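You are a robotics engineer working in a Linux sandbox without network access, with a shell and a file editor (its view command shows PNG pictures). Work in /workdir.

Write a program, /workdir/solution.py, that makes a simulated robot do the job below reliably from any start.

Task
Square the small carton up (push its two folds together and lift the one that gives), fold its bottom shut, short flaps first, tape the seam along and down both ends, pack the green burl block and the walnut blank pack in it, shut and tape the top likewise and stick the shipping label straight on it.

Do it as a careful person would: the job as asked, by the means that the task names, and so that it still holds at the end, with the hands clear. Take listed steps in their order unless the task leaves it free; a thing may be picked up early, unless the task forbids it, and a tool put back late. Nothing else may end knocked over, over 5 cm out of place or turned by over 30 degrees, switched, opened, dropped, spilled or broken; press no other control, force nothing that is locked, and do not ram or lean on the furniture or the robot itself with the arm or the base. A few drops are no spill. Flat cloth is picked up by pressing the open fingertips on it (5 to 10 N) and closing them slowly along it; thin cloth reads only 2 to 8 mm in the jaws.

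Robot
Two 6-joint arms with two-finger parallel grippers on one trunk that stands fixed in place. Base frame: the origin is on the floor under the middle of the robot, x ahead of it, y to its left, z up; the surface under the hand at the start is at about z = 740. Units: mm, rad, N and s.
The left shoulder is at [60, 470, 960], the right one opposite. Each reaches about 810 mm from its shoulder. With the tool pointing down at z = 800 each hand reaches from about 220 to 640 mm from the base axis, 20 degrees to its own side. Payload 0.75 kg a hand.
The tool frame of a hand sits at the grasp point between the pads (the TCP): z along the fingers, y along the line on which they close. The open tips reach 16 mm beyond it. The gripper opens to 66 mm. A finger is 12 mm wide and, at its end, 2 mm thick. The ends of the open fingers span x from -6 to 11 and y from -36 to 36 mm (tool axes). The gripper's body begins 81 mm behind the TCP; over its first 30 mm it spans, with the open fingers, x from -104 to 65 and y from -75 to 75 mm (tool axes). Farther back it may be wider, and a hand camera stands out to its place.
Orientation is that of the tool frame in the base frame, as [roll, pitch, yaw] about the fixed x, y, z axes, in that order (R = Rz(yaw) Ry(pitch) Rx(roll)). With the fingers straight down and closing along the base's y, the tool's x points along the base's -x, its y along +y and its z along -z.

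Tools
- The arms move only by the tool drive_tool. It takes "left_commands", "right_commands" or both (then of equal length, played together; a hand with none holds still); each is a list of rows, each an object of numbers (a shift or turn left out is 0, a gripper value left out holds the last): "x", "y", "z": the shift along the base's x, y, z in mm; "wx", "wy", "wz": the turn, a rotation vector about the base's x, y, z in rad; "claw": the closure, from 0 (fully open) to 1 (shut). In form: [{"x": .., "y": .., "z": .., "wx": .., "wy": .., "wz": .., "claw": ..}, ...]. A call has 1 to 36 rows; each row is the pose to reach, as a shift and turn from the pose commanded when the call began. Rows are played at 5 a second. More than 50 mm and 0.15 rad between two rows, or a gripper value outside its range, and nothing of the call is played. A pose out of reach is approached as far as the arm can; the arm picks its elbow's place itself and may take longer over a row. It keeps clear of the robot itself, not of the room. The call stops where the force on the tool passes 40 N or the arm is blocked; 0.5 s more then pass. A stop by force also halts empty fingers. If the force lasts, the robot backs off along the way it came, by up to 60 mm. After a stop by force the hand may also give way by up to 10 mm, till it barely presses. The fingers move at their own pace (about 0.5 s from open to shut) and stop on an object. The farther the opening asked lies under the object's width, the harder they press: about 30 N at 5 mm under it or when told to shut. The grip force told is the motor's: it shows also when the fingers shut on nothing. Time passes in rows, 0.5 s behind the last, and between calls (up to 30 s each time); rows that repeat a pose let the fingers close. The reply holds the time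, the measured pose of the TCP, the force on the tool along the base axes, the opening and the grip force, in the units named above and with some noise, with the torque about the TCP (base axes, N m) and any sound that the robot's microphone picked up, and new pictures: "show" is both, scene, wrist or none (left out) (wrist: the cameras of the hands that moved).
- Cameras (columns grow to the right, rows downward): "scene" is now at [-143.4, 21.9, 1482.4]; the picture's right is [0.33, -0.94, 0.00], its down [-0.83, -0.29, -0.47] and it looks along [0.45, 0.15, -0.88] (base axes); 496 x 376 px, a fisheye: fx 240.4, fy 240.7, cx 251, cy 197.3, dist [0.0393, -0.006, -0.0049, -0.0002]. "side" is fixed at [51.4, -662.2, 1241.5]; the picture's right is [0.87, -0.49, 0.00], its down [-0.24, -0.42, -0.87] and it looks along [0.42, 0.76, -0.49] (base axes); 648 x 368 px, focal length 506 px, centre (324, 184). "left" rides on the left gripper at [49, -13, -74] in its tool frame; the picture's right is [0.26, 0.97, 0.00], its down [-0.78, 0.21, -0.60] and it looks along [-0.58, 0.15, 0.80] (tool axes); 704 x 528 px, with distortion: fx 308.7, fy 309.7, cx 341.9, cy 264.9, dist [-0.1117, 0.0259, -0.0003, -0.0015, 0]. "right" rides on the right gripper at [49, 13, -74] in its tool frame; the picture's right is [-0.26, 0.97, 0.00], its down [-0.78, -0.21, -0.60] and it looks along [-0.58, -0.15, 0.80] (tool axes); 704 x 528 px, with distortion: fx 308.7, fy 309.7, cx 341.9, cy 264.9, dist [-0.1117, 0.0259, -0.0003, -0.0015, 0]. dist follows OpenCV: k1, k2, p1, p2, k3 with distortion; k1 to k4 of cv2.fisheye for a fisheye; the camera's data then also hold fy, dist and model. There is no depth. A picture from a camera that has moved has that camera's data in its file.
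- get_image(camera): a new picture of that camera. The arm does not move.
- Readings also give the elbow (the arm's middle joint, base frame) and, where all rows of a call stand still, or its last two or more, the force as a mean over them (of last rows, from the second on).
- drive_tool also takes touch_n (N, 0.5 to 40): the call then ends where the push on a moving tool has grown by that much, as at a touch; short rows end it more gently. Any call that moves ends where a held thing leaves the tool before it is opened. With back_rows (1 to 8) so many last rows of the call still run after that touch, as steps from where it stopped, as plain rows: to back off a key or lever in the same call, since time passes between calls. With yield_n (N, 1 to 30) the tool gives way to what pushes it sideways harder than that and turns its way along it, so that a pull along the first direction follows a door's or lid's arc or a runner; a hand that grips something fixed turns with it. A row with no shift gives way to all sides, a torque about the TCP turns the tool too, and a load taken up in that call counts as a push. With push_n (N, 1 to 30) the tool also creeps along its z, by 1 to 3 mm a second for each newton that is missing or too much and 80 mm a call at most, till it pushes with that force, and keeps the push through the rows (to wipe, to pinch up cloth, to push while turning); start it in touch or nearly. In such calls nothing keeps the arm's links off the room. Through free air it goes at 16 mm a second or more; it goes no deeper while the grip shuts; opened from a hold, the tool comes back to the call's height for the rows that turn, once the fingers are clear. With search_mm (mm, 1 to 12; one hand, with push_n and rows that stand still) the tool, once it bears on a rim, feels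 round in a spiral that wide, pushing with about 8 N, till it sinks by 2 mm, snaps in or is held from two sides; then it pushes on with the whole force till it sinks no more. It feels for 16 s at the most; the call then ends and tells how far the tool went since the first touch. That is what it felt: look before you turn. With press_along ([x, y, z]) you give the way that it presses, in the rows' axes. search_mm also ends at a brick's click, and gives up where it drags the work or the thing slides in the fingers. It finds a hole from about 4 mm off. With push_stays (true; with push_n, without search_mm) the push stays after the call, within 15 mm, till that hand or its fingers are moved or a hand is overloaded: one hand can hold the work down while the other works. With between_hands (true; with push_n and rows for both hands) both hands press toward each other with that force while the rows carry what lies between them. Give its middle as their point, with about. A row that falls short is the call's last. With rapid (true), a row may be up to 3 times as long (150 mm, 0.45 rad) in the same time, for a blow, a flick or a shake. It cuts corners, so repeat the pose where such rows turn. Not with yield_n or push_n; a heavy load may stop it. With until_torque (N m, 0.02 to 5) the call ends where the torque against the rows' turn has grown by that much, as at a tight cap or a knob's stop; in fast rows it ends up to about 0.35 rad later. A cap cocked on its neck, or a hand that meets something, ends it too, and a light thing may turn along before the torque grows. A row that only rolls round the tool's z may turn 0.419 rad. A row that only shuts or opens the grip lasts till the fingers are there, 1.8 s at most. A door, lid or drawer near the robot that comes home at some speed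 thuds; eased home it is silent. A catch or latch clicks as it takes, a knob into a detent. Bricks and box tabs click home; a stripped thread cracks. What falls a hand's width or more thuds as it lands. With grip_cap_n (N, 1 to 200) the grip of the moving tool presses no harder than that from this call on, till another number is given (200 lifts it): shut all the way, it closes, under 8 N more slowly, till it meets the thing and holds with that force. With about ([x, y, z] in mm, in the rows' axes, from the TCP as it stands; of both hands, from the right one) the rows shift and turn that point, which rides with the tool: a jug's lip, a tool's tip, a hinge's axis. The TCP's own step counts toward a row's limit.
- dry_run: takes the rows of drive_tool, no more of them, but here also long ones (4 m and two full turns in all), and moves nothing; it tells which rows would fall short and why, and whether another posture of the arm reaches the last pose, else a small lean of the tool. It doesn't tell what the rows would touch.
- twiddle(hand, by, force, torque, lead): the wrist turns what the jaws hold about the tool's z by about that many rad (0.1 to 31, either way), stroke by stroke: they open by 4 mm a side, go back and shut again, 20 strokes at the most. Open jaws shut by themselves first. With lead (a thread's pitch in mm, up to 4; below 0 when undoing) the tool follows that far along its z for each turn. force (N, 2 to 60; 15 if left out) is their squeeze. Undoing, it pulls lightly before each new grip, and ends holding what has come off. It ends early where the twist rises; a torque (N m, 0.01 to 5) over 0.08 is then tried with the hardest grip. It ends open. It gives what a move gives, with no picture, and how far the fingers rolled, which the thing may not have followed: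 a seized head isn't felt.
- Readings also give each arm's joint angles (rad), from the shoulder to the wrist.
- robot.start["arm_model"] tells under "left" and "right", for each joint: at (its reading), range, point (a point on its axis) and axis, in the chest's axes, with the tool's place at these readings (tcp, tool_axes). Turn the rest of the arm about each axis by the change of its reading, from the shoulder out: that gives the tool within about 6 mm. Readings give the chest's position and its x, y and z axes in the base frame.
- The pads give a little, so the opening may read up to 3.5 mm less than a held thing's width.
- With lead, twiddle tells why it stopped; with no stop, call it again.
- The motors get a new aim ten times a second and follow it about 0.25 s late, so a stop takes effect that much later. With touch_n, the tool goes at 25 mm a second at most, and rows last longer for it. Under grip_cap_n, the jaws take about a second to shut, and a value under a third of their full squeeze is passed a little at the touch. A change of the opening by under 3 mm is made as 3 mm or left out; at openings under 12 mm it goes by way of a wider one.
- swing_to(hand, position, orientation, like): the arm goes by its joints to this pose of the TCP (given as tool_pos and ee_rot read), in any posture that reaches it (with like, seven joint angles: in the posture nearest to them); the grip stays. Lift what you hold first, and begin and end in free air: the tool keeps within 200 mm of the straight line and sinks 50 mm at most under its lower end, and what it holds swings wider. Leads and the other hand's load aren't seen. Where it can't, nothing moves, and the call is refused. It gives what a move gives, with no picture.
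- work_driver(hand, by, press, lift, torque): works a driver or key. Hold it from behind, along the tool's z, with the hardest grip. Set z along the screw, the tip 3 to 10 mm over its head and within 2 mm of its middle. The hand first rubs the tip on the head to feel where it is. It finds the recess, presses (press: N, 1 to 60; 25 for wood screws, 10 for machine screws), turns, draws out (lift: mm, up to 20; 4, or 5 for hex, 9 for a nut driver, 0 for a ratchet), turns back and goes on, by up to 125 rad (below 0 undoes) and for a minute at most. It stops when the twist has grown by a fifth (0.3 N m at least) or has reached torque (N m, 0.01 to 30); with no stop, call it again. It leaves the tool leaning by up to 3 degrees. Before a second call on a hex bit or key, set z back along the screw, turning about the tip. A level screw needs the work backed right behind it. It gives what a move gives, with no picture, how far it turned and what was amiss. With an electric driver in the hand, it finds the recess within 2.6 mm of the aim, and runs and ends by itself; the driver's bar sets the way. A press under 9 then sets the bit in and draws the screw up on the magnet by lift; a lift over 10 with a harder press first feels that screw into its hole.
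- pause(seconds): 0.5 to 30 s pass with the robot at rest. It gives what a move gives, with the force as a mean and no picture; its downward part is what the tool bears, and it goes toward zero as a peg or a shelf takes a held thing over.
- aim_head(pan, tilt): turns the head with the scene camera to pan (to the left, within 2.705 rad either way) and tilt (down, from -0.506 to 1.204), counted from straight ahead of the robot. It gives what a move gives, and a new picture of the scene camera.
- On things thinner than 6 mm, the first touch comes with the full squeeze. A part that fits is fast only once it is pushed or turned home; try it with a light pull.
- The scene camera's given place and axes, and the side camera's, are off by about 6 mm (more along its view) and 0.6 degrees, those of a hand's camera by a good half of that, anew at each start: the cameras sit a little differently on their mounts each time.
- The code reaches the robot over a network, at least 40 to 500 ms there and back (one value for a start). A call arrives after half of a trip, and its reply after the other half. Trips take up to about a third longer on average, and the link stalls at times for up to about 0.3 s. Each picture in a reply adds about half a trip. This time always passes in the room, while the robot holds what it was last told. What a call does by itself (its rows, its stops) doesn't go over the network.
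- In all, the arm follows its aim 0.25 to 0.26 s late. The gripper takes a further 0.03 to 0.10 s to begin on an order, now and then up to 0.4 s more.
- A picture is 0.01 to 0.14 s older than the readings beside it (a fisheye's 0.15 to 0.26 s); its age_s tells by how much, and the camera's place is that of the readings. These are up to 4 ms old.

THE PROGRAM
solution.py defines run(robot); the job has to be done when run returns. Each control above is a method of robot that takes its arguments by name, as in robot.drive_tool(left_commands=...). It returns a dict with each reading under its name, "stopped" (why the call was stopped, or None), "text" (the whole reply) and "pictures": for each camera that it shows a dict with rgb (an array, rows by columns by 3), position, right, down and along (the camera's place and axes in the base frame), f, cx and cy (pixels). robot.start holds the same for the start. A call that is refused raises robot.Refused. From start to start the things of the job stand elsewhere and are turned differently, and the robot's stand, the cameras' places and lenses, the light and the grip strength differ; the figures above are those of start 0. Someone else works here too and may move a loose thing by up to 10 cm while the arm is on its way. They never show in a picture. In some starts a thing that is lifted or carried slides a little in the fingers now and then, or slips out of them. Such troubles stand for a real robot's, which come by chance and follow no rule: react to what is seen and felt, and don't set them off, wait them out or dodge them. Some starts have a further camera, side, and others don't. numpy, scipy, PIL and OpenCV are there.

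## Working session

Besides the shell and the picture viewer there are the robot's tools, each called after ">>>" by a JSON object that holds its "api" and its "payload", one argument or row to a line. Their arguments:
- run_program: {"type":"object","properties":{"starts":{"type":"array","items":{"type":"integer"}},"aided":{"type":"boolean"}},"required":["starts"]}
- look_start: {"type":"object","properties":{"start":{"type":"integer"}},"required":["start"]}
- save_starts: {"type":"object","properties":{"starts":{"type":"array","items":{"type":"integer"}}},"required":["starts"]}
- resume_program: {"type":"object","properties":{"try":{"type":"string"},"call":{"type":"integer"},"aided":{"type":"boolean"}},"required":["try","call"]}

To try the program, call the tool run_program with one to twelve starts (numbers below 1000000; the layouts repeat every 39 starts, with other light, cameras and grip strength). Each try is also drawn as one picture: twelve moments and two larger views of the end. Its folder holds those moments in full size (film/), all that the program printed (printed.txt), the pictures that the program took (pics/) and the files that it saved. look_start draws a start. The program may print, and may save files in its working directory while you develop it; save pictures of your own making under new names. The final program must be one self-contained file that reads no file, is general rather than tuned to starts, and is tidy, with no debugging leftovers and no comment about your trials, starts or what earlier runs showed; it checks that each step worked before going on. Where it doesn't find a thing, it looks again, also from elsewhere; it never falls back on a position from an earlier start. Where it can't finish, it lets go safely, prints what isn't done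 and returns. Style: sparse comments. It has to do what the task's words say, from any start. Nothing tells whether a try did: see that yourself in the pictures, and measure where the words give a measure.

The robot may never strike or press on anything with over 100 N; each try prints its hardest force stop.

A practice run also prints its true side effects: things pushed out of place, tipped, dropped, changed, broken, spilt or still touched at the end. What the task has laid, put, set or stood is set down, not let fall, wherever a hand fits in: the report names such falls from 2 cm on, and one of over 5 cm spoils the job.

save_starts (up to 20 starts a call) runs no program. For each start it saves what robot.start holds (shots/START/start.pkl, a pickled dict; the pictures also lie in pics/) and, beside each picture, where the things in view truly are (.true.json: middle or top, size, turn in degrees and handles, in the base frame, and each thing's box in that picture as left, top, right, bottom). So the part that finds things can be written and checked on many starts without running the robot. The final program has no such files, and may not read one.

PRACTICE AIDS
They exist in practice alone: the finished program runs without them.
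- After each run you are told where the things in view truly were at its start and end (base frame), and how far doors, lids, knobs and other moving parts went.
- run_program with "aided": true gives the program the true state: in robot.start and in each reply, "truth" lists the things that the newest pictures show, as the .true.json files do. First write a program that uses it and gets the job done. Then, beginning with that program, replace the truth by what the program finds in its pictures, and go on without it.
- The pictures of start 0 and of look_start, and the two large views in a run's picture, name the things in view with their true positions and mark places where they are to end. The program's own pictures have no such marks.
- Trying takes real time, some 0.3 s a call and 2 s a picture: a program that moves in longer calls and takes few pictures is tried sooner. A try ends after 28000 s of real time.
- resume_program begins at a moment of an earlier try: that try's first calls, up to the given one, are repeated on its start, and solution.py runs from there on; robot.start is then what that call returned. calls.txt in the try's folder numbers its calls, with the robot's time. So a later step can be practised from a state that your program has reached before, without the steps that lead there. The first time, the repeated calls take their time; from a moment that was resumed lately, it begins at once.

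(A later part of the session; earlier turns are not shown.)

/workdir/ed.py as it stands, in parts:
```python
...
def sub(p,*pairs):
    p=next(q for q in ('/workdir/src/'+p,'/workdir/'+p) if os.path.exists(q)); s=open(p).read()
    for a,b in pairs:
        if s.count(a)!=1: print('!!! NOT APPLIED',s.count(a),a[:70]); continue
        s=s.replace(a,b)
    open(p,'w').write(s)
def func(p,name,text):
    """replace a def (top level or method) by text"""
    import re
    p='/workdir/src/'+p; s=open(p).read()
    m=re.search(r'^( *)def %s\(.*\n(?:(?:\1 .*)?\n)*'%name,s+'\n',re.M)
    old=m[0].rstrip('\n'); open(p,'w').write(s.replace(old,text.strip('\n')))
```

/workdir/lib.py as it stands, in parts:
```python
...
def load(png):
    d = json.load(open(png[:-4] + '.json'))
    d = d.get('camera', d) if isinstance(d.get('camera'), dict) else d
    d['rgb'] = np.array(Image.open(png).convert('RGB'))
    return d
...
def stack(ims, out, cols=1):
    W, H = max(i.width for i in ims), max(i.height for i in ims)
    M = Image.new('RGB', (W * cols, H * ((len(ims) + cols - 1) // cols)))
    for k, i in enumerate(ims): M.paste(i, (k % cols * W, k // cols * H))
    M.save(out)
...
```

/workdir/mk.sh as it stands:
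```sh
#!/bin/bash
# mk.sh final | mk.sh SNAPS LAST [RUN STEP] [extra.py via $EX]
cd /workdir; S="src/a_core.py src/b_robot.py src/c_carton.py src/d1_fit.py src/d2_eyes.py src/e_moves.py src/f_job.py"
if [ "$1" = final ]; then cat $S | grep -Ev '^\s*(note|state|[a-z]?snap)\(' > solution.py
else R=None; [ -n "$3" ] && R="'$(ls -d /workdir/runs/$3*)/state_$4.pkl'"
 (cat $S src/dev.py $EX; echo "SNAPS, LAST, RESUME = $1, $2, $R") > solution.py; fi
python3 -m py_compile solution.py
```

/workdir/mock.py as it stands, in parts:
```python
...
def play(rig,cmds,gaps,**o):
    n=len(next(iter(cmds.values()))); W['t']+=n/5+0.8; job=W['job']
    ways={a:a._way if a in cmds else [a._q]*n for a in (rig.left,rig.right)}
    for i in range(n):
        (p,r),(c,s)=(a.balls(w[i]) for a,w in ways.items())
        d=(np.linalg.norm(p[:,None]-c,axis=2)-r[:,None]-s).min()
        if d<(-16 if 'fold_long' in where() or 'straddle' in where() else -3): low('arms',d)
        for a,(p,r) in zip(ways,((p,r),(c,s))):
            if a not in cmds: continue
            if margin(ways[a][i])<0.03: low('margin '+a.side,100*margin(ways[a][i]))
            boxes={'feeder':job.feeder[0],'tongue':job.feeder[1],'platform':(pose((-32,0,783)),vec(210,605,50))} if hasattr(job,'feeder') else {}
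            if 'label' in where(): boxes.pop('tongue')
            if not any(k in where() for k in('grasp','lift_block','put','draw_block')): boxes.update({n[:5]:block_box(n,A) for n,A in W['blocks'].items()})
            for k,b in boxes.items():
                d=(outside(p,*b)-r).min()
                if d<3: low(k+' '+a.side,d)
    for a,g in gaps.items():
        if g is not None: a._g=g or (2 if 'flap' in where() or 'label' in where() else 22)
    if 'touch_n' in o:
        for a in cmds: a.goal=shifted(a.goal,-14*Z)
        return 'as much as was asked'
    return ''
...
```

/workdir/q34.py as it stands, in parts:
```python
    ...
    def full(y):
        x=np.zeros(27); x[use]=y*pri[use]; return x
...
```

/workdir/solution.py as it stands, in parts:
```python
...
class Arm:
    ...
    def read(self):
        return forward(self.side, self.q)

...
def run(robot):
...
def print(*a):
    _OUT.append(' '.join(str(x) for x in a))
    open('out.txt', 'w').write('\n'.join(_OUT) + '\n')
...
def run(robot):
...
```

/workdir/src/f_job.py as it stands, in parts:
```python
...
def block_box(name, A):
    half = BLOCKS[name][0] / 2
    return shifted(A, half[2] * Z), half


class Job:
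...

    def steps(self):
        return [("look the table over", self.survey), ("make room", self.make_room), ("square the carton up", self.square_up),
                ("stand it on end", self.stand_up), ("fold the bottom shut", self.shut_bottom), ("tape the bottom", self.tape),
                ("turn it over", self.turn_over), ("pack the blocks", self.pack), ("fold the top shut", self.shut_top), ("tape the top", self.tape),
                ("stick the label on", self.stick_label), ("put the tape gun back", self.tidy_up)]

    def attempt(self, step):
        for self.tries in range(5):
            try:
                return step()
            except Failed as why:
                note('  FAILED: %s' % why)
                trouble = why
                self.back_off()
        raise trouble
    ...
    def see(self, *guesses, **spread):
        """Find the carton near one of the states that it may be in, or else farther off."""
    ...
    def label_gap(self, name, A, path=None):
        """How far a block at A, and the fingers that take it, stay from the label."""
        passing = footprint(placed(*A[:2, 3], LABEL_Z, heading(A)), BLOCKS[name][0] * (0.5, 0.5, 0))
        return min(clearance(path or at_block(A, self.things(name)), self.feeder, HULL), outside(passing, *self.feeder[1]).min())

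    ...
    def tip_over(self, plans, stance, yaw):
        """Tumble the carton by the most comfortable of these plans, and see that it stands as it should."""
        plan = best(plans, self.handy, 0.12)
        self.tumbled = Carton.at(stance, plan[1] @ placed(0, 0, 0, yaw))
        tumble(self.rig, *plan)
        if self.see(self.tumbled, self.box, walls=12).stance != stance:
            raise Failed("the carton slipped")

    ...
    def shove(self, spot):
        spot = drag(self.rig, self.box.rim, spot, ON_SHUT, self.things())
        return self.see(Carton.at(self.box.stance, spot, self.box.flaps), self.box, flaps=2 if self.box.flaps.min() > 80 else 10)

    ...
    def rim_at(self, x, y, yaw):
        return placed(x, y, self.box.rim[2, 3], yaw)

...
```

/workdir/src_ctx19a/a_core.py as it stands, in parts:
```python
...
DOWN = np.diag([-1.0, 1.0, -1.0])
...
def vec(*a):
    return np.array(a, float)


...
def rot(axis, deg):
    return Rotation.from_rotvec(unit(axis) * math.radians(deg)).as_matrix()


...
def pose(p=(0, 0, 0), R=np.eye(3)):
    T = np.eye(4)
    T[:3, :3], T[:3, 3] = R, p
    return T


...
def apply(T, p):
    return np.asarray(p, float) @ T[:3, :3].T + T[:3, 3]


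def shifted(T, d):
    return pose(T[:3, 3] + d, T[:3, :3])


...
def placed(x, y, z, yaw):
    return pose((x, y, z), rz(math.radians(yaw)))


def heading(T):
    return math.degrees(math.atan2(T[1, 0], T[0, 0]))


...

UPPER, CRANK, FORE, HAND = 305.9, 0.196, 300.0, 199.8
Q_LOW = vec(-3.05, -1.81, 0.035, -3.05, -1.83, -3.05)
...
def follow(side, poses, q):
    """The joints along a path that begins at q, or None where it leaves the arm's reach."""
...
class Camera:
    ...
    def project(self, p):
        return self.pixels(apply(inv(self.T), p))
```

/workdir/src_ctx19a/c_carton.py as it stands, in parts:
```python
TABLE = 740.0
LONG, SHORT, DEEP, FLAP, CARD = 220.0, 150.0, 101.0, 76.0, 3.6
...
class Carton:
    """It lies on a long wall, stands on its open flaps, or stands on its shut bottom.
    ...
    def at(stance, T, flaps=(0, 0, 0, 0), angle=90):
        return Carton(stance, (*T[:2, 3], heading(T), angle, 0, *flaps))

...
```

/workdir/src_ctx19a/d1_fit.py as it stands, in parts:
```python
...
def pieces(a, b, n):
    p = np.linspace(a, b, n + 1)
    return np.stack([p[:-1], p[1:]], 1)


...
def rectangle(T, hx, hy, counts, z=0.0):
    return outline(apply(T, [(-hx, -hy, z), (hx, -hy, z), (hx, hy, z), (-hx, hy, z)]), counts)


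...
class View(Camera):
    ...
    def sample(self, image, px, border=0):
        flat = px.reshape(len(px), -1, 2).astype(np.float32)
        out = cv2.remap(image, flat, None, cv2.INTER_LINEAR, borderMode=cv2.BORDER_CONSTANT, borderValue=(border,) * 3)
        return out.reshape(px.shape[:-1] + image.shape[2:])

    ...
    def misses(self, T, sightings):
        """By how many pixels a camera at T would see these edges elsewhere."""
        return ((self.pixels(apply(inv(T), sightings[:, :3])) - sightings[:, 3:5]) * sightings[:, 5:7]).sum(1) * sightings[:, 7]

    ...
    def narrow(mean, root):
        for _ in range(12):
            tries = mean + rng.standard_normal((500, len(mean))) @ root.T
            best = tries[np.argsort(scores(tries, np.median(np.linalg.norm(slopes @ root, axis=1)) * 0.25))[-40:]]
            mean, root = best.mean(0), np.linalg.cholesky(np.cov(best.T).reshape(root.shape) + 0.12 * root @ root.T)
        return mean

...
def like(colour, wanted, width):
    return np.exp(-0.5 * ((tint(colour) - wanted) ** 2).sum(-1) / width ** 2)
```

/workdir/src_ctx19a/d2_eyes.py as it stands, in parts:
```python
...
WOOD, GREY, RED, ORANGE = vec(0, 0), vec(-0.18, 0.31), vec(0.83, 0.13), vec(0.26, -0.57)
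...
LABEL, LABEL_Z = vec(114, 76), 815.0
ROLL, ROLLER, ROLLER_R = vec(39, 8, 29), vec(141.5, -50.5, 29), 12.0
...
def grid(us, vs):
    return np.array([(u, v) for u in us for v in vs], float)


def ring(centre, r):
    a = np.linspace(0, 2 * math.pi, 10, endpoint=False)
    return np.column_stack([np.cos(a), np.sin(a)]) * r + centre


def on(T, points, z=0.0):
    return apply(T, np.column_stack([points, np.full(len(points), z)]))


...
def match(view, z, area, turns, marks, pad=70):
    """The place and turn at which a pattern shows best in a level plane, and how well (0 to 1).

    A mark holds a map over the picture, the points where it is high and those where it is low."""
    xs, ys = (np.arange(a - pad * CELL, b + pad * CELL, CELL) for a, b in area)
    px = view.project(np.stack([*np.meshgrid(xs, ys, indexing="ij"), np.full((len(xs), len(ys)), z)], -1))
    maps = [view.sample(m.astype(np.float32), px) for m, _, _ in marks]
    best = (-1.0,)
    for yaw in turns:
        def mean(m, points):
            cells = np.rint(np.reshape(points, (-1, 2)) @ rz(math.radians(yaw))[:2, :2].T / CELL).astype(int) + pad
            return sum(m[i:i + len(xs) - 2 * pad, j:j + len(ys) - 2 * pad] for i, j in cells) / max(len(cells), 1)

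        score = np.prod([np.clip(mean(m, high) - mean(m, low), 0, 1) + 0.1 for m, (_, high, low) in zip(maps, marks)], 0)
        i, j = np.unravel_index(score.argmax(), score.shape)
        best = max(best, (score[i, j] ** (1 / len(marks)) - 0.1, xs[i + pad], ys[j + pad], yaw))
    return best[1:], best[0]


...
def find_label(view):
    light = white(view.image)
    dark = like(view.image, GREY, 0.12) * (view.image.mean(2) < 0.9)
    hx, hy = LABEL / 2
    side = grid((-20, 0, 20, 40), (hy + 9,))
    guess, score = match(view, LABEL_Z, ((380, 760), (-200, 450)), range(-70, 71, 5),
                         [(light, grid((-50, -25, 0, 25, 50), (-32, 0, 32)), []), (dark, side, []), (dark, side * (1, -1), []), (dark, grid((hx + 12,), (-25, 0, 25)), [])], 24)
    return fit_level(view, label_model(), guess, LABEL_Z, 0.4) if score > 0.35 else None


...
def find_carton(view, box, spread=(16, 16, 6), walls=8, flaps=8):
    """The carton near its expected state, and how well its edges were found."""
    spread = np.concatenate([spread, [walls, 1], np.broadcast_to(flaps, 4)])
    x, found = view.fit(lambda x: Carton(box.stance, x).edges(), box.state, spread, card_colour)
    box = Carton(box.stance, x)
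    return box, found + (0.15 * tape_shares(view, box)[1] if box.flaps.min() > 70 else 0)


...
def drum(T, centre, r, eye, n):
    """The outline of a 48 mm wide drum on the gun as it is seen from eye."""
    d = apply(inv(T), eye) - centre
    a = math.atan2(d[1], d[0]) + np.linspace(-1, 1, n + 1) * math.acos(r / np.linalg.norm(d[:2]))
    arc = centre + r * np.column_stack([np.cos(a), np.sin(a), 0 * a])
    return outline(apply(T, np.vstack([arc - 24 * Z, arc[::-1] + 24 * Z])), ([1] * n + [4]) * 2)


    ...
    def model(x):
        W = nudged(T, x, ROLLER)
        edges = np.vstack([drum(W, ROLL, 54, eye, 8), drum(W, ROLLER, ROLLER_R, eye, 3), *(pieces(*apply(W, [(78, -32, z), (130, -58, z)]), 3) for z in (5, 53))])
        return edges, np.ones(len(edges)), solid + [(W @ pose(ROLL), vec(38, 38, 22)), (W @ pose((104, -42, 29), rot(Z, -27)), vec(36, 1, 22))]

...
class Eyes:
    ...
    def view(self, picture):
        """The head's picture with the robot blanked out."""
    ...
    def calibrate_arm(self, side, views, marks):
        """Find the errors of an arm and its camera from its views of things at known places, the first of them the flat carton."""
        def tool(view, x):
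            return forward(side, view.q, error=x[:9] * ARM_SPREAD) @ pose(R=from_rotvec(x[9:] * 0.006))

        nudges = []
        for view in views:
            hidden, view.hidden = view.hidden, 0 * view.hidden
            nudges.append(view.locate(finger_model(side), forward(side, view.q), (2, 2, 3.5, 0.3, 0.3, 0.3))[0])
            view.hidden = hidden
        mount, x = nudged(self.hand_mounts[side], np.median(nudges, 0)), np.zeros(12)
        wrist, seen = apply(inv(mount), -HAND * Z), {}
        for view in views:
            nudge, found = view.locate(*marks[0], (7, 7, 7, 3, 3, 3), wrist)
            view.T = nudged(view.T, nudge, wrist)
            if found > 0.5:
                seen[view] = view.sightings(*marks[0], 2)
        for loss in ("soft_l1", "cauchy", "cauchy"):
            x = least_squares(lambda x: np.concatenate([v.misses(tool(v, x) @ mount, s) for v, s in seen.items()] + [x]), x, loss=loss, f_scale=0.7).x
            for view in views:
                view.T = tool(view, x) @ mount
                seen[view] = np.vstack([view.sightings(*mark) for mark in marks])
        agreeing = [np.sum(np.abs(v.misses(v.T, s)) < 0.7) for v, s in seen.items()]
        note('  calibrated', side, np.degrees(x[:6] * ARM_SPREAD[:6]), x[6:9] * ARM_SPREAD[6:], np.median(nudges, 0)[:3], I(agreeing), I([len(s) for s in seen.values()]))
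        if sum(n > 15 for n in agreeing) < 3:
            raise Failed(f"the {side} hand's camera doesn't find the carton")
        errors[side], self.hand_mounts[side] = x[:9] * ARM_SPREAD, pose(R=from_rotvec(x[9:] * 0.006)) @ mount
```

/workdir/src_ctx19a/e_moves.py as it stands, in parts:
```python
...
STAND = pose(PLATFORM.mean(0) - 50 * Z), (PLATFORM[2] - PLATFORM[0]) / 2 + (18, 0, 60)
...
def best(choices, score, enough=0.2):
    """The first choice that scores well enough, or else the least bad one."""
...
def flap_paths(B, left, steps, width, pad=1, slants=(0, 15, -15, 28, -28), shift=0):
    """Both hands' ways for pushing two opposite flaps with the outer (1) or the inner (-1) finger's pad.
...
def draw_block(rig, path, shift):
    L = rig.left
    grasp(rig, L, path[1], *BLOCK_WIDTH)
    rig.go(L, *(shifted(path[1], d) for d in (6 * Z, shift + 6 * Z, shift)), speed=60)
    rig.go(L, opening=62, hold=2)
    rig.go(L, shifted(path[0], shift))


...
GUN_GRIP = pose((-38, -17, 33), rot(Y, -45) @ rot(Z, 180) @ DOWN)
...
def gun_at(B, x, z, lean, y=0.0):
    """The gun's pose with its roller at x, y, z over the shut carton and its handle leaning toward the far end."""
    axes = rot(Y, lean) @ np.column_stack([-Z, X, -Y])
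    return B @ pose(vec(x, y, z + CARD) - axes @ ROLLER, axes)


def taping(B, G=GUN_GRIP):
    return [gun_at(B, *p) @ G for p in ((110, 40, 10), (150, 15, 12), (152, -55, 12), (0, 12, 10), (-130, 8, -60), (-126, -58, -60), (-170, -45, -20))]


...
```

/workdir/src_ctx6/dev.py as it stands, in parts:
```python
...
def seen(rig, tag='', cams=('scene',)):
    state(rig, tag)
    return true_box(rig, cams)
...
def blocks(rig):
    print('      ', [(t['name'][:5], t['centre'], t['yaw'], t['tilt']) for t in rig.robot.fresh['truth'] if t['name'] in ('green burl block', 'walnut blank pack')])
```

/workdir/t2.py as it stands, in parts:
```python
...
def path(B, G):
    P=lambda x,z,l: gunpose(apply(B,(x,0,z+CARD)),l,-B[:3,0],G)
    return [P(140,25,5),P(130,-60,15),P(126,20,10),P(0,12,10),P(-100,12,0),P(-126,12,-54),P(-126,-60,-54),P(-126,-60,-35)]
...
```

```bash
cd /workdir && sed "s/else -3): low('arms',d)/else -3): D=np.linalg.norm(p[:,None]-c,axis=2)-r[:,None]-s; print(np.unravel_index(D.argmin(),D.shape),round(d),[f.line[:60] for f in traceback.extract_stack() if f.name=='tape_seam'])/" mock.py > /tmp/mock2.py; python3 /tmp/mock2.py 1 7 | sed 's/np.int64//g' | head -30
```

```text
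((4), (14)) -4 ['rig.go(R, at(-80, 12, 6), effort=-7 * Z - 2 * ex, speed=50)']
((4), (14)) -4 ['seat(-85, 12, 5, -7 * Z)']
((4), (14)) -5 ['rig.drive({R: [at(-97, 12, -4), at(-108, 12, -26), at(-122, ']
((4), (14)) -5 ['rig.drive({R: [at(-97, 12, -4), at(-108, 12, -26), at(-122, ']
((4), (14)) -5 ['rig.drive({R: [at(-97, 12, -4), at(-108, 12, -26), at(-122, ']
((4), (14)) -4 ['rig.drive({R: [at(-97, 12, -4), at(-108, 12, -26), at(-122, ']
((4), (14)) -3 ['rig.drive({R: [at(-97, 12, -4), at(-108, 12, -26), at(-122, ']
((4), (14)) -5 ['rig.go(R, at(-80, 12, 6), effort=-7 * Z - 2 * ex, speed=50)']
((4), (14)) -8 ['rig.go(R, at(-80, 12, 6), effort=-7 * Z - 2 * ex, speed=50)']
((4), (14)) -9 ['seat(-85, 12, 5, -7 * Z)']
((4), (14)) -9 ['rig.drive({R: [at(-97, 12, -4), at(-108, 12, -26), at(-122, ']
((4), (14)) -9 ['rig.drive({R: [at(-97, 12, -4), at(-108, 12, -26), at(-122, ']
((4), (14)) -9 ['rig.drive({R: [at(-97, 12, -4), at(-108, 12, -26), at(-122, ']
((4), (14)) -9 ['rig.drive({R: [at(-97, 12, -4), at(-108, 12, -26), at(-122, ']
((4), (14)) -8 ['rig.drive({R: [at(-97, 12, -4), at(-108, 12, -26), at(-122, ']
((4), (14)) -8 ['rig.drive({R: [at(-97, 12, -4), at(-108, 12, -26), at(-122, ']
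((4), (14)) -6 ['rig.drive({R: [at(-97, 12, -4), at(-108, 12, -26), at(-122, ']
((4), (14)) -5 ['rig.drive({R: [at(-97, 12, -4), at(-108, 12, -26), at(-122, ']
((4), (14)) -4 ['rig.drive({R: [at(-97, 12, -4), at(-108, 12, -26), at(-122, ']
7 spots [ 352. -115.  -23.] [365. -85. -33.]
7 P
```

```bash
cd /workdir && ./mk.sh final && wc solution.py && python3 -m pyflakes solution.py 2>&1 | head; python3 - <<'E'
import ast,re,collections
s=open('/workdir/solution.py').read(); t=ast.parse(s)
words=collections.Counter(re.findall(r'\w+',s))
for n in ast.walk(t):
    if isinstance(n,(ast.FunctionDef,ast.ClassDef)) and words[n.name]<2: print('unused',n.name)
    if isinstance(n,ast.FunctionDef):
        st={x.id for x in ast.walk(n) if isinstance(x,ast.Name) and isinstance(x.ctx,ast.Store)}|{a.arg for a in n.args.args}
        ld={x.id for x in ast.walk(n) if isinstance(x,ast.Name) and isinstance(x.ctx,ast.Load)}
        u=st-ld-{'_','self'}
        if u: print(n.name,'unused vars',u)
for n in t.body:
    if isinstance(n,ast.Assign):
        for x in ast.walk(n):
            if isinstance(x,ast.Name) and isinstance(x.ctx,ast.Store) and words[x.id]<2: print('unused const',x.id)
print(max(map(len,s.split('\n'))), sum(len(l)>140 for l in s.split('\n')))
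E
grep -n -E '#|note|snap|pickle|open\(|print' solution.py | cut -c1-170; python3 --version; which black ruff yapf autopep8
```

```text
  2330  14841 106885 solution.py
python3.13: No module named pyflakes
unused run
seat unused vars {'G'}
move unused vars {'misses'}
176 31
102:# How far each arm's six joints and its shoulder are from where the robot believes them; calibration fills this in.
889:# The gun lies on its side plate; after a fall it may stand on its belly, back or head, or lie on its other side.
1237:def crack_open(rig, C, height):
1686:    # Where the roller has pushed the carton along, the left hand has gone with it.
1722:        # The hand turns within the plane of its pads, or else they would twist the label.
1784:def footprint(T, half):
1907:        p = footprint(*block_box(name, self.blocks[name]))
2014:        passing = footprint(placed(*A[:2, 3], LABEL_Z, heading(A)), BLOCKS[name][0] * (0.5, 0.5, 0))
2028:            edge = max(footprint(*block_box(*block))[:, 1].max() for block in self.blocks.items())
2062:                crack_open(rig, C, next(self.heights))
2093:        # With one fingertip above the other, the hands keep the loose walls square.
2241:            walls = footprint(B, vec(LONG / 2 + CARD, SHORT / 2 + CARD, LABEL_Z - B[2, 3]))
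2328:            print(f"Stopped because {why}. Not done: {', '.join(name for name, _ in steps[k:])}.")
2330:    print("The carton is packed, taped and labelled.")
Python 3.13.15which: no black in (/usr/local/sbin:/usr/local/bin:/usr/sbin:/usr/bin:/sbin:/bin)
which: no ruff in (/usr/local/sbin:/usr/local/bin:/usr/sbin:/usr/bin:/sbin:/bin)
which: no yapf in (/usr/local/sbin:/usr/local/bin:/usr/sbin:/usr/bin:/sbin:/bin)
which: no autopep8 in (/usr/local/sbin:/usr/local/bin:/usr/sbin:/usr/bin:/sbin:/bin)
```

```bash
cd /workdir && awk 'length>140 && !/^ *(note|state|[a-z]?snap)\(/ {print FILENAME":"FNR": "$0}' src/[a-c]*.py src/d[12]*.py src/[ef]*.py
```

```text
src/b_robot.py:8: HULL = np.array([(x, s * y, z, r) for s in (1, -1) for x, y, z, r in ((0, 33, 8, 9), (0, 40, -35, 16), (0, 60, -96, 20), (0, 20, -96, 25), (50, 17, -78, 20))]
src/b_robot.py:238:             ways = [follow(arm.side, [T, shifted(T, up * Z + min(up, back) / 3 * home), shifted(T, up * Z + back * home)], q) for up, back in steps]
src/c_carton.py:66:         return np.vstack(edges), np.array(weights, float), [(T, vec(hx - 2, hy - 2 + 2 * (i < 4), 0.4)) for i, (T, (hx, hy, _)) in enumerate(self.panels)]
src/d1_fit.py:94:             slopes = np.stack([self.project(model(x + d)[0][use].mean(1)) - self.project(edges[use].mean(1)) for d in np.diag(spread / 20)], -1) * 20
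src/d1_fit.py:136:         smooth = ndimage.gaussian_filter1d(ndimage.maximum_filter1d(table, 1 + 2 * int(blur / 2), axis=1), max(blur / 2, 0.6), axis=1).ravel()
src/d1_fit.py:148:     ends = np.array([narrow(rng.standard_normal(len(offset)) * width * (k > 0), np.eye(len(offset)) * width * (0.7 if k else 1.2)) for k in range(starts)])
src/d2_eyes.py:54:     colour = np.median(view.sample(view.image, view.project(np.stack([*np.meshgrid(xs, ys, indexing="ij"), np.full((len(xs), len(ys)), TABLE)], -1))), 1)
src/d2_eyes.py:97:         return np.vstack([rectangle(T @ pose((0, s * FLAP / 2, CARD)), LONG / 2 - 3, FLAP / 2 - 0.5, (12, 6, 12, 6)) for s in (1, -1)]), 1, []
src/d2_eyes.py:113:     lines = [(((x, 33 * s, -40), (-2, 33 * s, 12)), ((10.2, 38 * s, 10), (16, 52 * s, -20))) for s, x in ((SIGN[side], -5.7), (-SIGN[side], -13.1))]
src/d2_eyes.py:163:                          [(light, grid((-50, -25, 0, 25, 50), (-32, 0, 32)), []), (dark, side, []), (dark, side * (1, -1), []), (dark, grid((hx + 12,), (-25, 0, 25)), [])], 24)
src/d2_eyes.py:213:     (*middle, _), score = match(view, TABLE + 40, ((200, 900), (-980, 60)), [0], [(colour > view.hidden, disc, []) for colour in colours], 15)
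src/d2_eyes.py:291:         edges = np.vstack([drum(W, ROLL, 54, eye, 8), drum(W, ROLLER, ROLLER_R, eye, 3), *(pieces(*apply(W, [(78, -32, z), (130, -58, z)]), 3) for z in (5, 53))])
src/d2_eyes.py:292:         return edges, np.ones(len(edges)), solid + [(W @ pose(ROLL), vec(38, 38, 22)), (W @ pose((104, -42, 29), rot(Z, -27)), vec(36, 1, 22))]
src/d2_eyes.py:296:         inner, outer = (view.sample(tape, view.project(apply(W, [[(u, -50, z) for u in range(20, 150, 12) for z in zs]]))).mean() for zs in ((10, 29, 48), (-4, 62)))
src/d2_eyes.py:301:     x, found = view.fit(model, start * (0.5, 1, 1, 1, 1, 1), (12, 4, 5, 1.5, 4, 1.5), lambda a, b: np.abs(like(a, ORANGE, 0.25) - like(b, ORANGE, 0.25)) * 0.5)
src/d2_eyes.py:387:             x = least_squares(lambda x: np.concatenate([v.misses(tool(v, x) @ mount, s) for v, s in seen.items()] + [x]), x, loss=loss, f_scale=0.7).x
src/e_moves.py:97:     return {"left": easiest("left", choices("left", places[0], (28, 36, 43)), boxes), "right": easiest("right", choices("right", places[1], (20, 32)), boxes)}
src/e_moves.py:159:     rig.drive({L: [stop] * 3, R: arc[6:3:-1]}, speed=80, efforts={L: [-f * ey - 10 * Z for f in (10, 6, 3)], R: [f * ey for f in (10, 6, 0)]})
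src/e_moves.py:305:     steps = [(0, 115, -16, 25), (0, 56, -16, 25)] + [(5 - t, 56, 0, 25 + t / 10) for t in (10, 30, 55, 80)] + [(-30, 58, 0, 28), (-15, 125, 0, 25)]
src/e_moves.py:311:              (100, 46, 0, 24), (125, 48, 0, 18), (145, 50, 0, 12), (160, 50, 0, 10), (125, 48, 0, 18), (95, 48, 0, 24), (20, 70, 0, 24), (-10, 95, 0, 24))
src/e_moves.py:430:         a, b = (pose(apply(T, (root - 20 * (lean > 0), -17, 29)) + 4 * Z, rot(Z, heading(T)) @ rot(Y, lean) @ rot(Z, roll) @ DOWN) for T in (A, B))
src/e_moves.py:542:     return [gun_at(B, *p) @ G for p in ((110, 40, 10), (150, 15, 12), (152, -55, 12), (0, 12, 10), (-130, 8, -60), (-126, -58, -60), (-170, -45, -20))]
src/e_moves.py:637:         take = [A @ shifted(G, d) for d in (70 * back + 50 * Z, 35 * back + 14 * Z, 5 * Z, 25 * Z - 15 * X, 75 * Z - 50 * X, 130 * Z - 70 * X)]
src/f_job.py:40:                 ("turn it over", self.turn_over), ("pack the blocks", self.pack), ("fold the top shut", self.shut_top), ("tape the top", self.tape),
src/f_job.py:105:                     fits += [find_carton(view, Carton(box.stance, box.state + np.pad(d, (0, 7))), **{**spread, "spread": (25, 25, 14)}) for box in guesses]
src/f_job.py:141:         return [STAND, self.feeder[0], (self.label, vec(*LABEL / 2 + 10, 8))] + [block_box(name, A) for name, A in self.blocks.items() if name not in but]
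src/f_job.py:270:             shift = best((-d * self.label[:3, 0] for d in range(15, 70, 8)), lambda d: self.label_gap(name, shifted(self.blocks[name], d)), 16)
src/f_job.py:334:         self.tip_over(((start, end, LONG + 2 * CARD, TABLE + 172, (90, 180), (tilt, 103), -28) for end in ends for tilt in (95, 85)), "on flaps", -90)
src/f_job.py:344:                 self.shove(best((self.rim_at(x, y, -12) for y in (-150, -175, -200) for x in (375, 355, 335) if x > self.x - 45), handy, 0.18))
src/f_job.py:352:         ends = (placed(x, y, TABLE + CARD + DEEP / 2 + 12, 0) for y in (-180, -195) for x in (max(375, self.x), 395, 358, 342) if x > self.x - 40)
src/f_job.py:368:         return self.see(*(Carton.at(self.box.stance, self.box.base, (a, b, a, b)) for a, b in ((-25, 0), (0, 85), (50, 85), (90, 90))), flaps=18)
```

```bash
cd /workdir && cp -r src src_ctx19b && cat > /tmp/e11.py <<'E'
import sys; sys.path.insert(0,'/workdir')
from ed import *
sub('src/b_robot.py',
('''HULL = np.array([(x, s * y, z, r) for s in (1, -1) for x, y, z, r in ((0, 33, 8, 9), (0, 40, -35, 16), (0, 60, -96, 20), (0, 20, -96, 25), (50, 17, -78, 20))]
                + [(-82, 0, -115, 28), (-40, 0, -125, 20), (0, 0, -140, 35), (0, 0, -195, 40)], float)
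''','''# Balls (x, y, z, radius) that enclose a hand.
HULL = np.array([(0, 33, 8, 9), (0, 40, -35, 16), (0, 60, -96, 20), (0, 20, -96, 25), (50, 17, -78, 20)], float)
HULL = np.vstack([HULL, HULL * (1, -1, 1, 1), (-82, 0, -115, 28), (-40, 0, -125, 20), (0, 0, -140, 35), (0, 0, -195, 40)])
'''),
('''            ways = [follow(arm.side, [T, shifted(T, up * Z + min(up, back) / 3 * home), shifted(T, up * Z + back * home)], q) for up, back in steps]
''','''            ways = [follow(arm.side, [T] + [shifted(T, up * Z + d * home) for d in (min(up, back) / 3, back)], q) for up, back in steps]
'''))
sub('src/c_carton.py',('''        return np.vstack(edges), np.array(weights, float), [(T, vec(hx - 2, hy - 2 + 2 * (i < 4), 0.4)) for i, (T, (hx, hy, _)) in enumerate(self.panels)]''',
'''        solids = [(T, vec(hx - 2, hy - 2 + 2 * (i < 4), 0.4)) for i, (T, (hx, hy, _)) in enumerate(self.panels)]
        return np.vstack(edges), np.array(weights, float), solids'''))
sub('src/d1_fit.py',
('''            slopes = np.stack([self.project(model(x + d)[0][use].mean(1)) - self.project(edges[use].mean(1)) for d in np.diag(spread / 20)], -1) * 20
''','''            middles = self.project(edges[use].mean(1))
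            slopes = np.stack([self.project(model(x + d)[0][use].mean(1)) - middles for d in np.diag(spread / 20)], -1) * 20
'''),
('''        smooth = ndimage.gaussian_filter1d(ndimage.maximum_filter1d(table, 1 + 2 * int(blur / 2), axis=1), max(blur / 2, 0.6), axis=1).ravel()
''','''        peaks = ndimage.maximum_filter1d(table, 1 + 2 * int(blur / 2), axis=1)
        smooth = ndimage.gaussian_filter1d(peaks, max(blur / 2, 0.6), axis=1).ravel()
'''),
('''    ends = np.array([narrow(rng.standard_normal(len(offset)) * width * (k > 0), np.eye(len(offset)) * width * (0.7 if k else 1.2)) for k in range(starts)])
''','''    ends = np.array([narrow(rng.standard_normal(len(offset)) * width * (k > 0), np.eye(len(offset)) * width * (0.7 if k else 1.2))
                     for k in range(starts)])
'''))
sub('src/d2_eyes.py',
('''def ring(centre, r):''','''def level_mesh(xs, ys, z):
    return np.stack([*np.meshgrid(xs, ys, indexing="ij"), np.full((len(xs), len(ys)), z)], -1)


def ring(centre, r):'''),
('''view.project(np.stack([*np.meshgrid(xs, ys, indexing="ij"), np.full((len(xs), len(ys)), z)], -1))''','view.project(level_mesh(xs, ys, z))'),
('''view.project(np.stack([*np.meshgrid(xs, ys, indexing="ij"), np.full((len(xs), len(ys)), TABLE)], -1))''','view.project(level_mesh(xs, ys, TABLE))'),
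('''        return np.vstack([rectangle(T @ pose((0, s * FLAP / 2, CARD)), LONG / 2 - 3, FLAP / 2 - 0.5, (12, 6, 12, 6)) for s in (1, -1)]), 1, []
''','''        flaps = [T @ pose((0, s * FLAP / 2, CARD)) for s in (1, -1)]
        return np.vstack([rectangle(flap, LONG / 2 - 3, FLAP / 2 - 0.5, (12, 6, 12, 6)) for flap in flaps]), 1, []
'''),
('''(16, 52 * s, -20))) for s, x in''','''(16, 52 * s, -20)))
             for s, x in'''),
('''    side = grid((-20, 0, 20, 40), (hy + 9,))
    guess, score = match(view, LABEL_Z, ((380, 760), (-200, 450)), range(-70, 71, 5),
                         [(light, grid((-50, -25, 0, 25, 50), (-32, 0, 32)), []), (dark, side, []), (dark, side * (1, -1), []), (dark, grid((hx + 12,), (-25, 0, 25)), [])], 24)
''','''    face, side, end = grid((-50, -25, 0, 25, 50), (-32, 0, 32)), grid((-20, 0, 20, 40), (hy + 9,)), grid((hx + 12,), (-25, 0, 25))
    marks = [(light, face, []), (dark, side, []), (dark, side * (1, -1), []), (dark, end, [])]
    guess, score = match(view, LABEL_Z, ((380, 760), (-200, 450)), range(-70, 71, 5), marks, 24)
'''),
('''    (*middle, _), score = match(view, TABLE + 40, ((200, 900), (-980, 60)), [0], [(colour > view.hidden, disc, []) for colour in colours], 15)
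''','''    marks = [(colour > view.hidden, disc, []) for colour in colours]
    (*middle, _), score = match(view, TABLE + 40, ((200, 900), (-980, 60)), [0], marks, 15)
'''),
('''        edges = np.vstack([drum(W, ROLL, 54, eye, 8), drum(W, ROLLER, ROLLER_R, eye, 3), *(pieces(*apply(W, [(78, -32, z), (130, -58, z)]), 3) for z in (5, 53))])
        return edges, np.ones(len(edges)), solid + [(W @ pose(ROLL), vec(38, 38, 22)), (W @ pose((104, -42, 29), rot(Z, -27)), vec(36, 1, 22))]
''','''        strip = [pieces(*apply(W, [(78, -32, z), (130, -58, z)]), 3) for z in (5, 53)]
        edges = np.vstack([drum(W, ROLL, 54, eye, 8), drum(W, ROLLER, ROLLER_R, eye, 3), *strip])
        return edges, 1, solid + [(W @ pose(ROLL), vec(38, 38, 22)), (W @ pose((104, -42, 29), rot(Z, -27)), vec(36, 1, 22))]

    def gate(a, b):
        return np.abs(like(a, ORANGE, 0.25) - like(b, ORANGE, 0.25)) * 0.5
'''),
('''        inner, outer = (view.sample(tape, view.project(apply(W, [[(u, -50, z) for u in range(20, 150, 12) for z in zs]]))).mean() for zs in ((10, 29, 48), (-4, 62)))
        return inner - outer

''','''        inner, outer = (view.sample(tape, view.project(apply(W, [lane]))).mean() for lane in lanes)
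        return inner - outer

    lanes = [[(u, -50, z) for u in range(20, 150, 12) for z in zs] for zs in ((10, 29, 48), (-4, 62))]
'''),
('''(12, 4, 5, 1.5, 4, 1.5), lambda a, b: np.abs(like(a, ORANGE, 0.25) - like(b, ORANGE, 0.25)) * 0.5)''','(12, 4, 5, 1.5, 4, 1.5), gate)'),
('''        nudges = []
''','''        def misses(x):
            return np.concatenate([view.misses(tool(view, x) @ mount, sightings) for view, sightings in seen.items()] + [x])

        nudges = []
'''),
('''least_squares(lambda x: np.concatenate([v.misses(tool(v, x) @ mount, s) for v, s in seen.items()] + [x]), x,''','least_squares(misses, x,'))
sub('src/e_moves.py',
('''(28, 36, 43)), boxes), "right": easiest''','''(28, 36, 43)), boxes),
            "right": easiest'''),
('''R: arc[6:3:-1]}, speed=80, efforts=''','''R: arc[6:3:-1]}, speed=80,
              efforts='''),
('''    steps = [(0, 115, -16, 25), (0, 56, -16, 25)] + [(5 - t, 56, 0, 25 + t / 10) for t in (10, 30, 55, 80)] + [(-30, 58, 0, 28), (-15, 125, 0, 25)]
    return flap_paths(B, Y, steps, 44, -1)''','''    steps = [(0, 115, -16, 25), (0, 56, -16, 25)] + [(5 - t, 56, 0, 25 + t / 10) for t in (10, 30, 55, 80)]
    return flap_paths(B, Y, steps + [(-30, 58, 0, 28), (-15, 125, 0, 25)], 44, -1)'''),
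('''(160, 50, 0, 10), (125, 48, 0, 18),''','''(160, 50, 0, 10),
             (125, 48, 0, 18),'''),
('''        a, b = (pose(apply(T, (root - 20 * (lean > 0), -17, 29)) + 4 * Z, rot(Z, heading(T)) @ rot(Y, lean) @ rot(Z, roll) @ DOWN) for T in (A, B))
''','''        place, axes = (root - 20 * (lean > 0), -17, 29), rot(Y, lean) @ rot(Z, roll) @ DOWN
        a, b = (pose(apply(T, place) + 4 * Z, rot(Z, heading(T)) @ axes) for T in (A, B))
'''),
('''def taping(B, G=GUN_GRIP):
    return [gun_at(B, *p) @ G for p in ((110, 40, 10), (150, 15, 12), (152, -55, 12), (0, 12, 10), (-130, 8, -60), (-126, -58, -60), (-170, -45, -20))]
''','''def taping(B):
    stations = (110, 40, 10), (150, 15, 12), (152, -55, 12), (0, 12, 10), (-130, 8, -60), (-126, -58, -60), (-170, -45, -20)
    return [gun_at(B, *station) @ GUN_GRIP for station in stations]
'''),
('''        take = [A @ shifted(G, d) for d in (70 * back + 50 * Z, 35 * back + 14 * Z, 5 * Z, 25 * Z - 15 * X, 75 * Z - 50 * X, 130 * Z - 70 * X)]
''','''        take = [A @ shifted(G, d) for d in (70 * back + 50 * Z, 35 * back + 14 * Z, 5 * Z)]
        take += [A @ shifted(G, d) for d in (25 * Z - 15 * X, 75 * Z - 50 * X, 130 * Z - 70 * X)]
'''))
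func('f_job.py','steps','''    def steps(self):
        return [("look the table over", self.survey),
                ("make room", self.make_room),
                ("square the carton up", self.square_up),
                ("stand it on end", self.stand_up),
                ("fold the bottom shut", self.shut_bottom),
                ("tape the bottom", self.tape),
                ("turn it over", self.turn_over),
                ("pack the blocks", self.pack),
                ("fold the top shut", self.shut_top),
                ("tape the top", self.tape),
                ("stick the label on", self.stick_label),
                ("put the tape gun back", self.tidy_up)]
''')
sub('src/f_job.py',
('''                    fits += [find_carton(view, Carton(box.stance, box.state + np.pad(d, (0, 7))), **{**spread, "spread": (25, 25, 14)}) for box in guesses]
''','''                    moved = [Carton(box.stance, box.state + np.pad(d, (0, 7))) for box in guesses]
                    fits += [find_carton(view, box, **{**spread, "spread": (25, 25, 14)}) for box in moved]
'''),
('''        return [STAND, self.feeder[0], (self.label, vec(*LABEL / 2 + 10, 8))] + [block_box(name, A) for name, A in self.blocks.items() if name not in but]
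''','''        blocks = [block_box(name, A) for name, A in self.blocks.items() if name not in but]
        return [STAND, self.feeder[0], (self.label, vec(*LABEL / 2 + 10, 8)), *blocks]
'''),
('''            shift = best((-d * self.label[:3, 0] for d in range(15, 70, 8)), lambda d: self.label_gap(name, shifted(self.blocks[name], d)), 16)
            draw_block(self.rig, path, shift)
''','''            shifts = (-d * self.label[:3, 0] for d in range(15, 70, 8))
            draw_block(self.rig, path, best(shifts, lambda d: self.label_gap(name, shifted(self.blocks[name], d)), 16))
'''),
('''        self.tip_over(((start, end, LONG + 2 * CARD, TABLE + 172, (90, 180), (tilt, 103), -28) for end in ends for tilt in (95, 85)), "on flaps", -90)
''','''        plans = ((start, end, LONG + 2 * CARD, TABLE + 172, (90, 180), (tilt, 103), -28) for end in ends for tilt in (95, 85))
        self.tip_over(plans, "on flaps", -90)
'''),
('''                self.shove(best((self.rim_at(x, y, -12) for y in (-150, -175, -200) for x in (375, 355, 335) if x > self.x - 45), handy, 0.18))
''','''                spots = (self.rim_at(x, y, -12) for y in (-150, -175, -200) for x in (375, 355, 335) if x > self.x - 45)
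                self.shove(best(spots, handy, 0.18))
'''),
('''        ends = (placed(x, y, TABLE + CARD + DEEP / 2 + 12, 0) for y in (-180, -195) for x in (max(375, self.x), 395, 358, 342) if x > self.x - 40)
''','''        xs = [x for x in (max(375, self.x), 395, 358, 342) if x > self.x - 40]
        ends = (placed(x, y, TABLE + CARD + DEEP / 2 + 12, 0) for y in (-180, -195) for x in xs)
'''),
('''        return self.see(*(Carton.at(self.box.stance, self.box.base, (a, b, a, b)) for a, b in ((-25, 0), (0, 85), (50, 85), (90, 90))), flaps=18)
''','''        stages = (-25, 0), (0, 85), (50, 85), (90, 90)
        return self.see(*(Carton.at(self.box.stance, self.box.base, 2 * stage) for stage in stages), flaps=18)
'''))
def top(f,text):
    p='/workdir/src/'+f; s=open(p).read(); open(p,'w').write(text+s.lstrip('\n'))
top('a_core.py','''"""Squares a flat carton up, tapes its bottom, packs two blocks, tapes the top and labels it.

Poses are 4 x 4 matrices in mm, forces are in N, and angles other than the joints' are in degrees."""

''')
sub('src/a_core.py',('UPPER, CRANK, FORE','# ---- Kinematics and cameras\n\nUPPER, CRANK, FORE'))
top('b_robot.py','\n\n# ---- Driving the arms\n\n'); top('c_carton.py','\n\n# ---- The carton\n\n'); top('d1_fit.py','\n\n# ---- Fitting models to pictures\n\n')
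top('d2_eyes.py','\n\n# ---- Finding things\n\n'); top('e_moves.py','\n\n# ---- Movements\n\n'); top('f_job.py','\n\n# ---- The job\n\n')
E
python3 /tmp/e11.py; ./mk.sh final; awk 'length>140' solution.py | wc -l; cp /tmp/all.txt /tmp/all0.txt; ./mockall.sh > /tmp/all.txt; diff /tmp/all0.txt /tmp/all.txt | head
```

```text
0
```

```bash
cd /workdir && cat > q94.py <<'E'
# replay a dev run's log through the FINAL solution.py (same calls expected)
import sys,pickle,glob,numpy as np,importlib.util,warnings
from PIL import Image
d=sys.argv[1]; log=pickle.load(open(d+'/log.pkl','rb'))
spec=importlib.util.spec_from_file_location('s','/workdir/solution.py'); S=importlib.util.module_from_spec(spec); spec.loader.exec_module(S)
files={c:sorted(glob.glob(d+'/pics/*_%s.png'%c),key=lambda f:int(f.split('/')[-1].split('_')[0])) for c in('scene','left','right')}
for c in files: files[c]=files[c][-sum(c in e['pics'] for e in log):]
class Bot:
    class Refused(Exception): pass
    def __init__(s): s.i=0; s.start=next(e['reply'] for e in log if 'left_tool_pos' in e['reply']); s.worst=0
    def __getattr__(s,n):
        def f(**a):
            e=log[s.i]; s.i+=1
            if e['name']!=n: print('DIVERGED at',s.i,n,e['name']); sys.exit()
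            return {**e['reply'],'pictures':{c:{**p,'rgb':np.array(Image.open(files[c].pop(0)).convert('RGB'))} for c,p in e['pics'].items()}}
        return f
b=Bot(); b.start=pickle.load(open('shots/%s/start.pkl'%d.split('start')[1],'rb')); S.run(b); print(b.i,len(log))
E
ls shots | tail -3; ls runs/099_start1082; head -5 runs/099_start1082/calls.txt; ls runs/099_start1082/pics | head -8
```

```text
7
8
9
calls.txt
film
film.png
log.pkl
out.txt
pics
printed.txt
solution.py
state_0.pkl
state_1.pkl
state_10.pkl
state_11.pkl
state_2.pkl
state_3.pkl
state_4.pkl
state_5.pkl
state_6.pkl
state_7.pkl
state_8.pkl
state_9.pkl
1 0.1 s get_image
2 0.4 s get_image
3 4.4 s drive_tool
4 5.3 s swing_to
5 6.2 s swing_to
000_left.json
000_left.png
000_right.json
000_right.png
000_scene.json
000_scene.png
000_side.json
000_side.png
```

>>> {"api": "save_starts", "payload": {
  "starts": [1082]
}}

```text
shots/1082: start.pkl, pics/000_scene.true.json, pics/000_right.true.json, pics/000_left.true.json, pics/000_side.true.json
```

```bash
cd /workdir && time python3 q94.py runs/099_start1082 2>&1 | tail -5
```

```text
DIVERGED at 271 drive_tool get_image
real	0m15.138s
user	0m15.154s
sys	0m0.152s
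```

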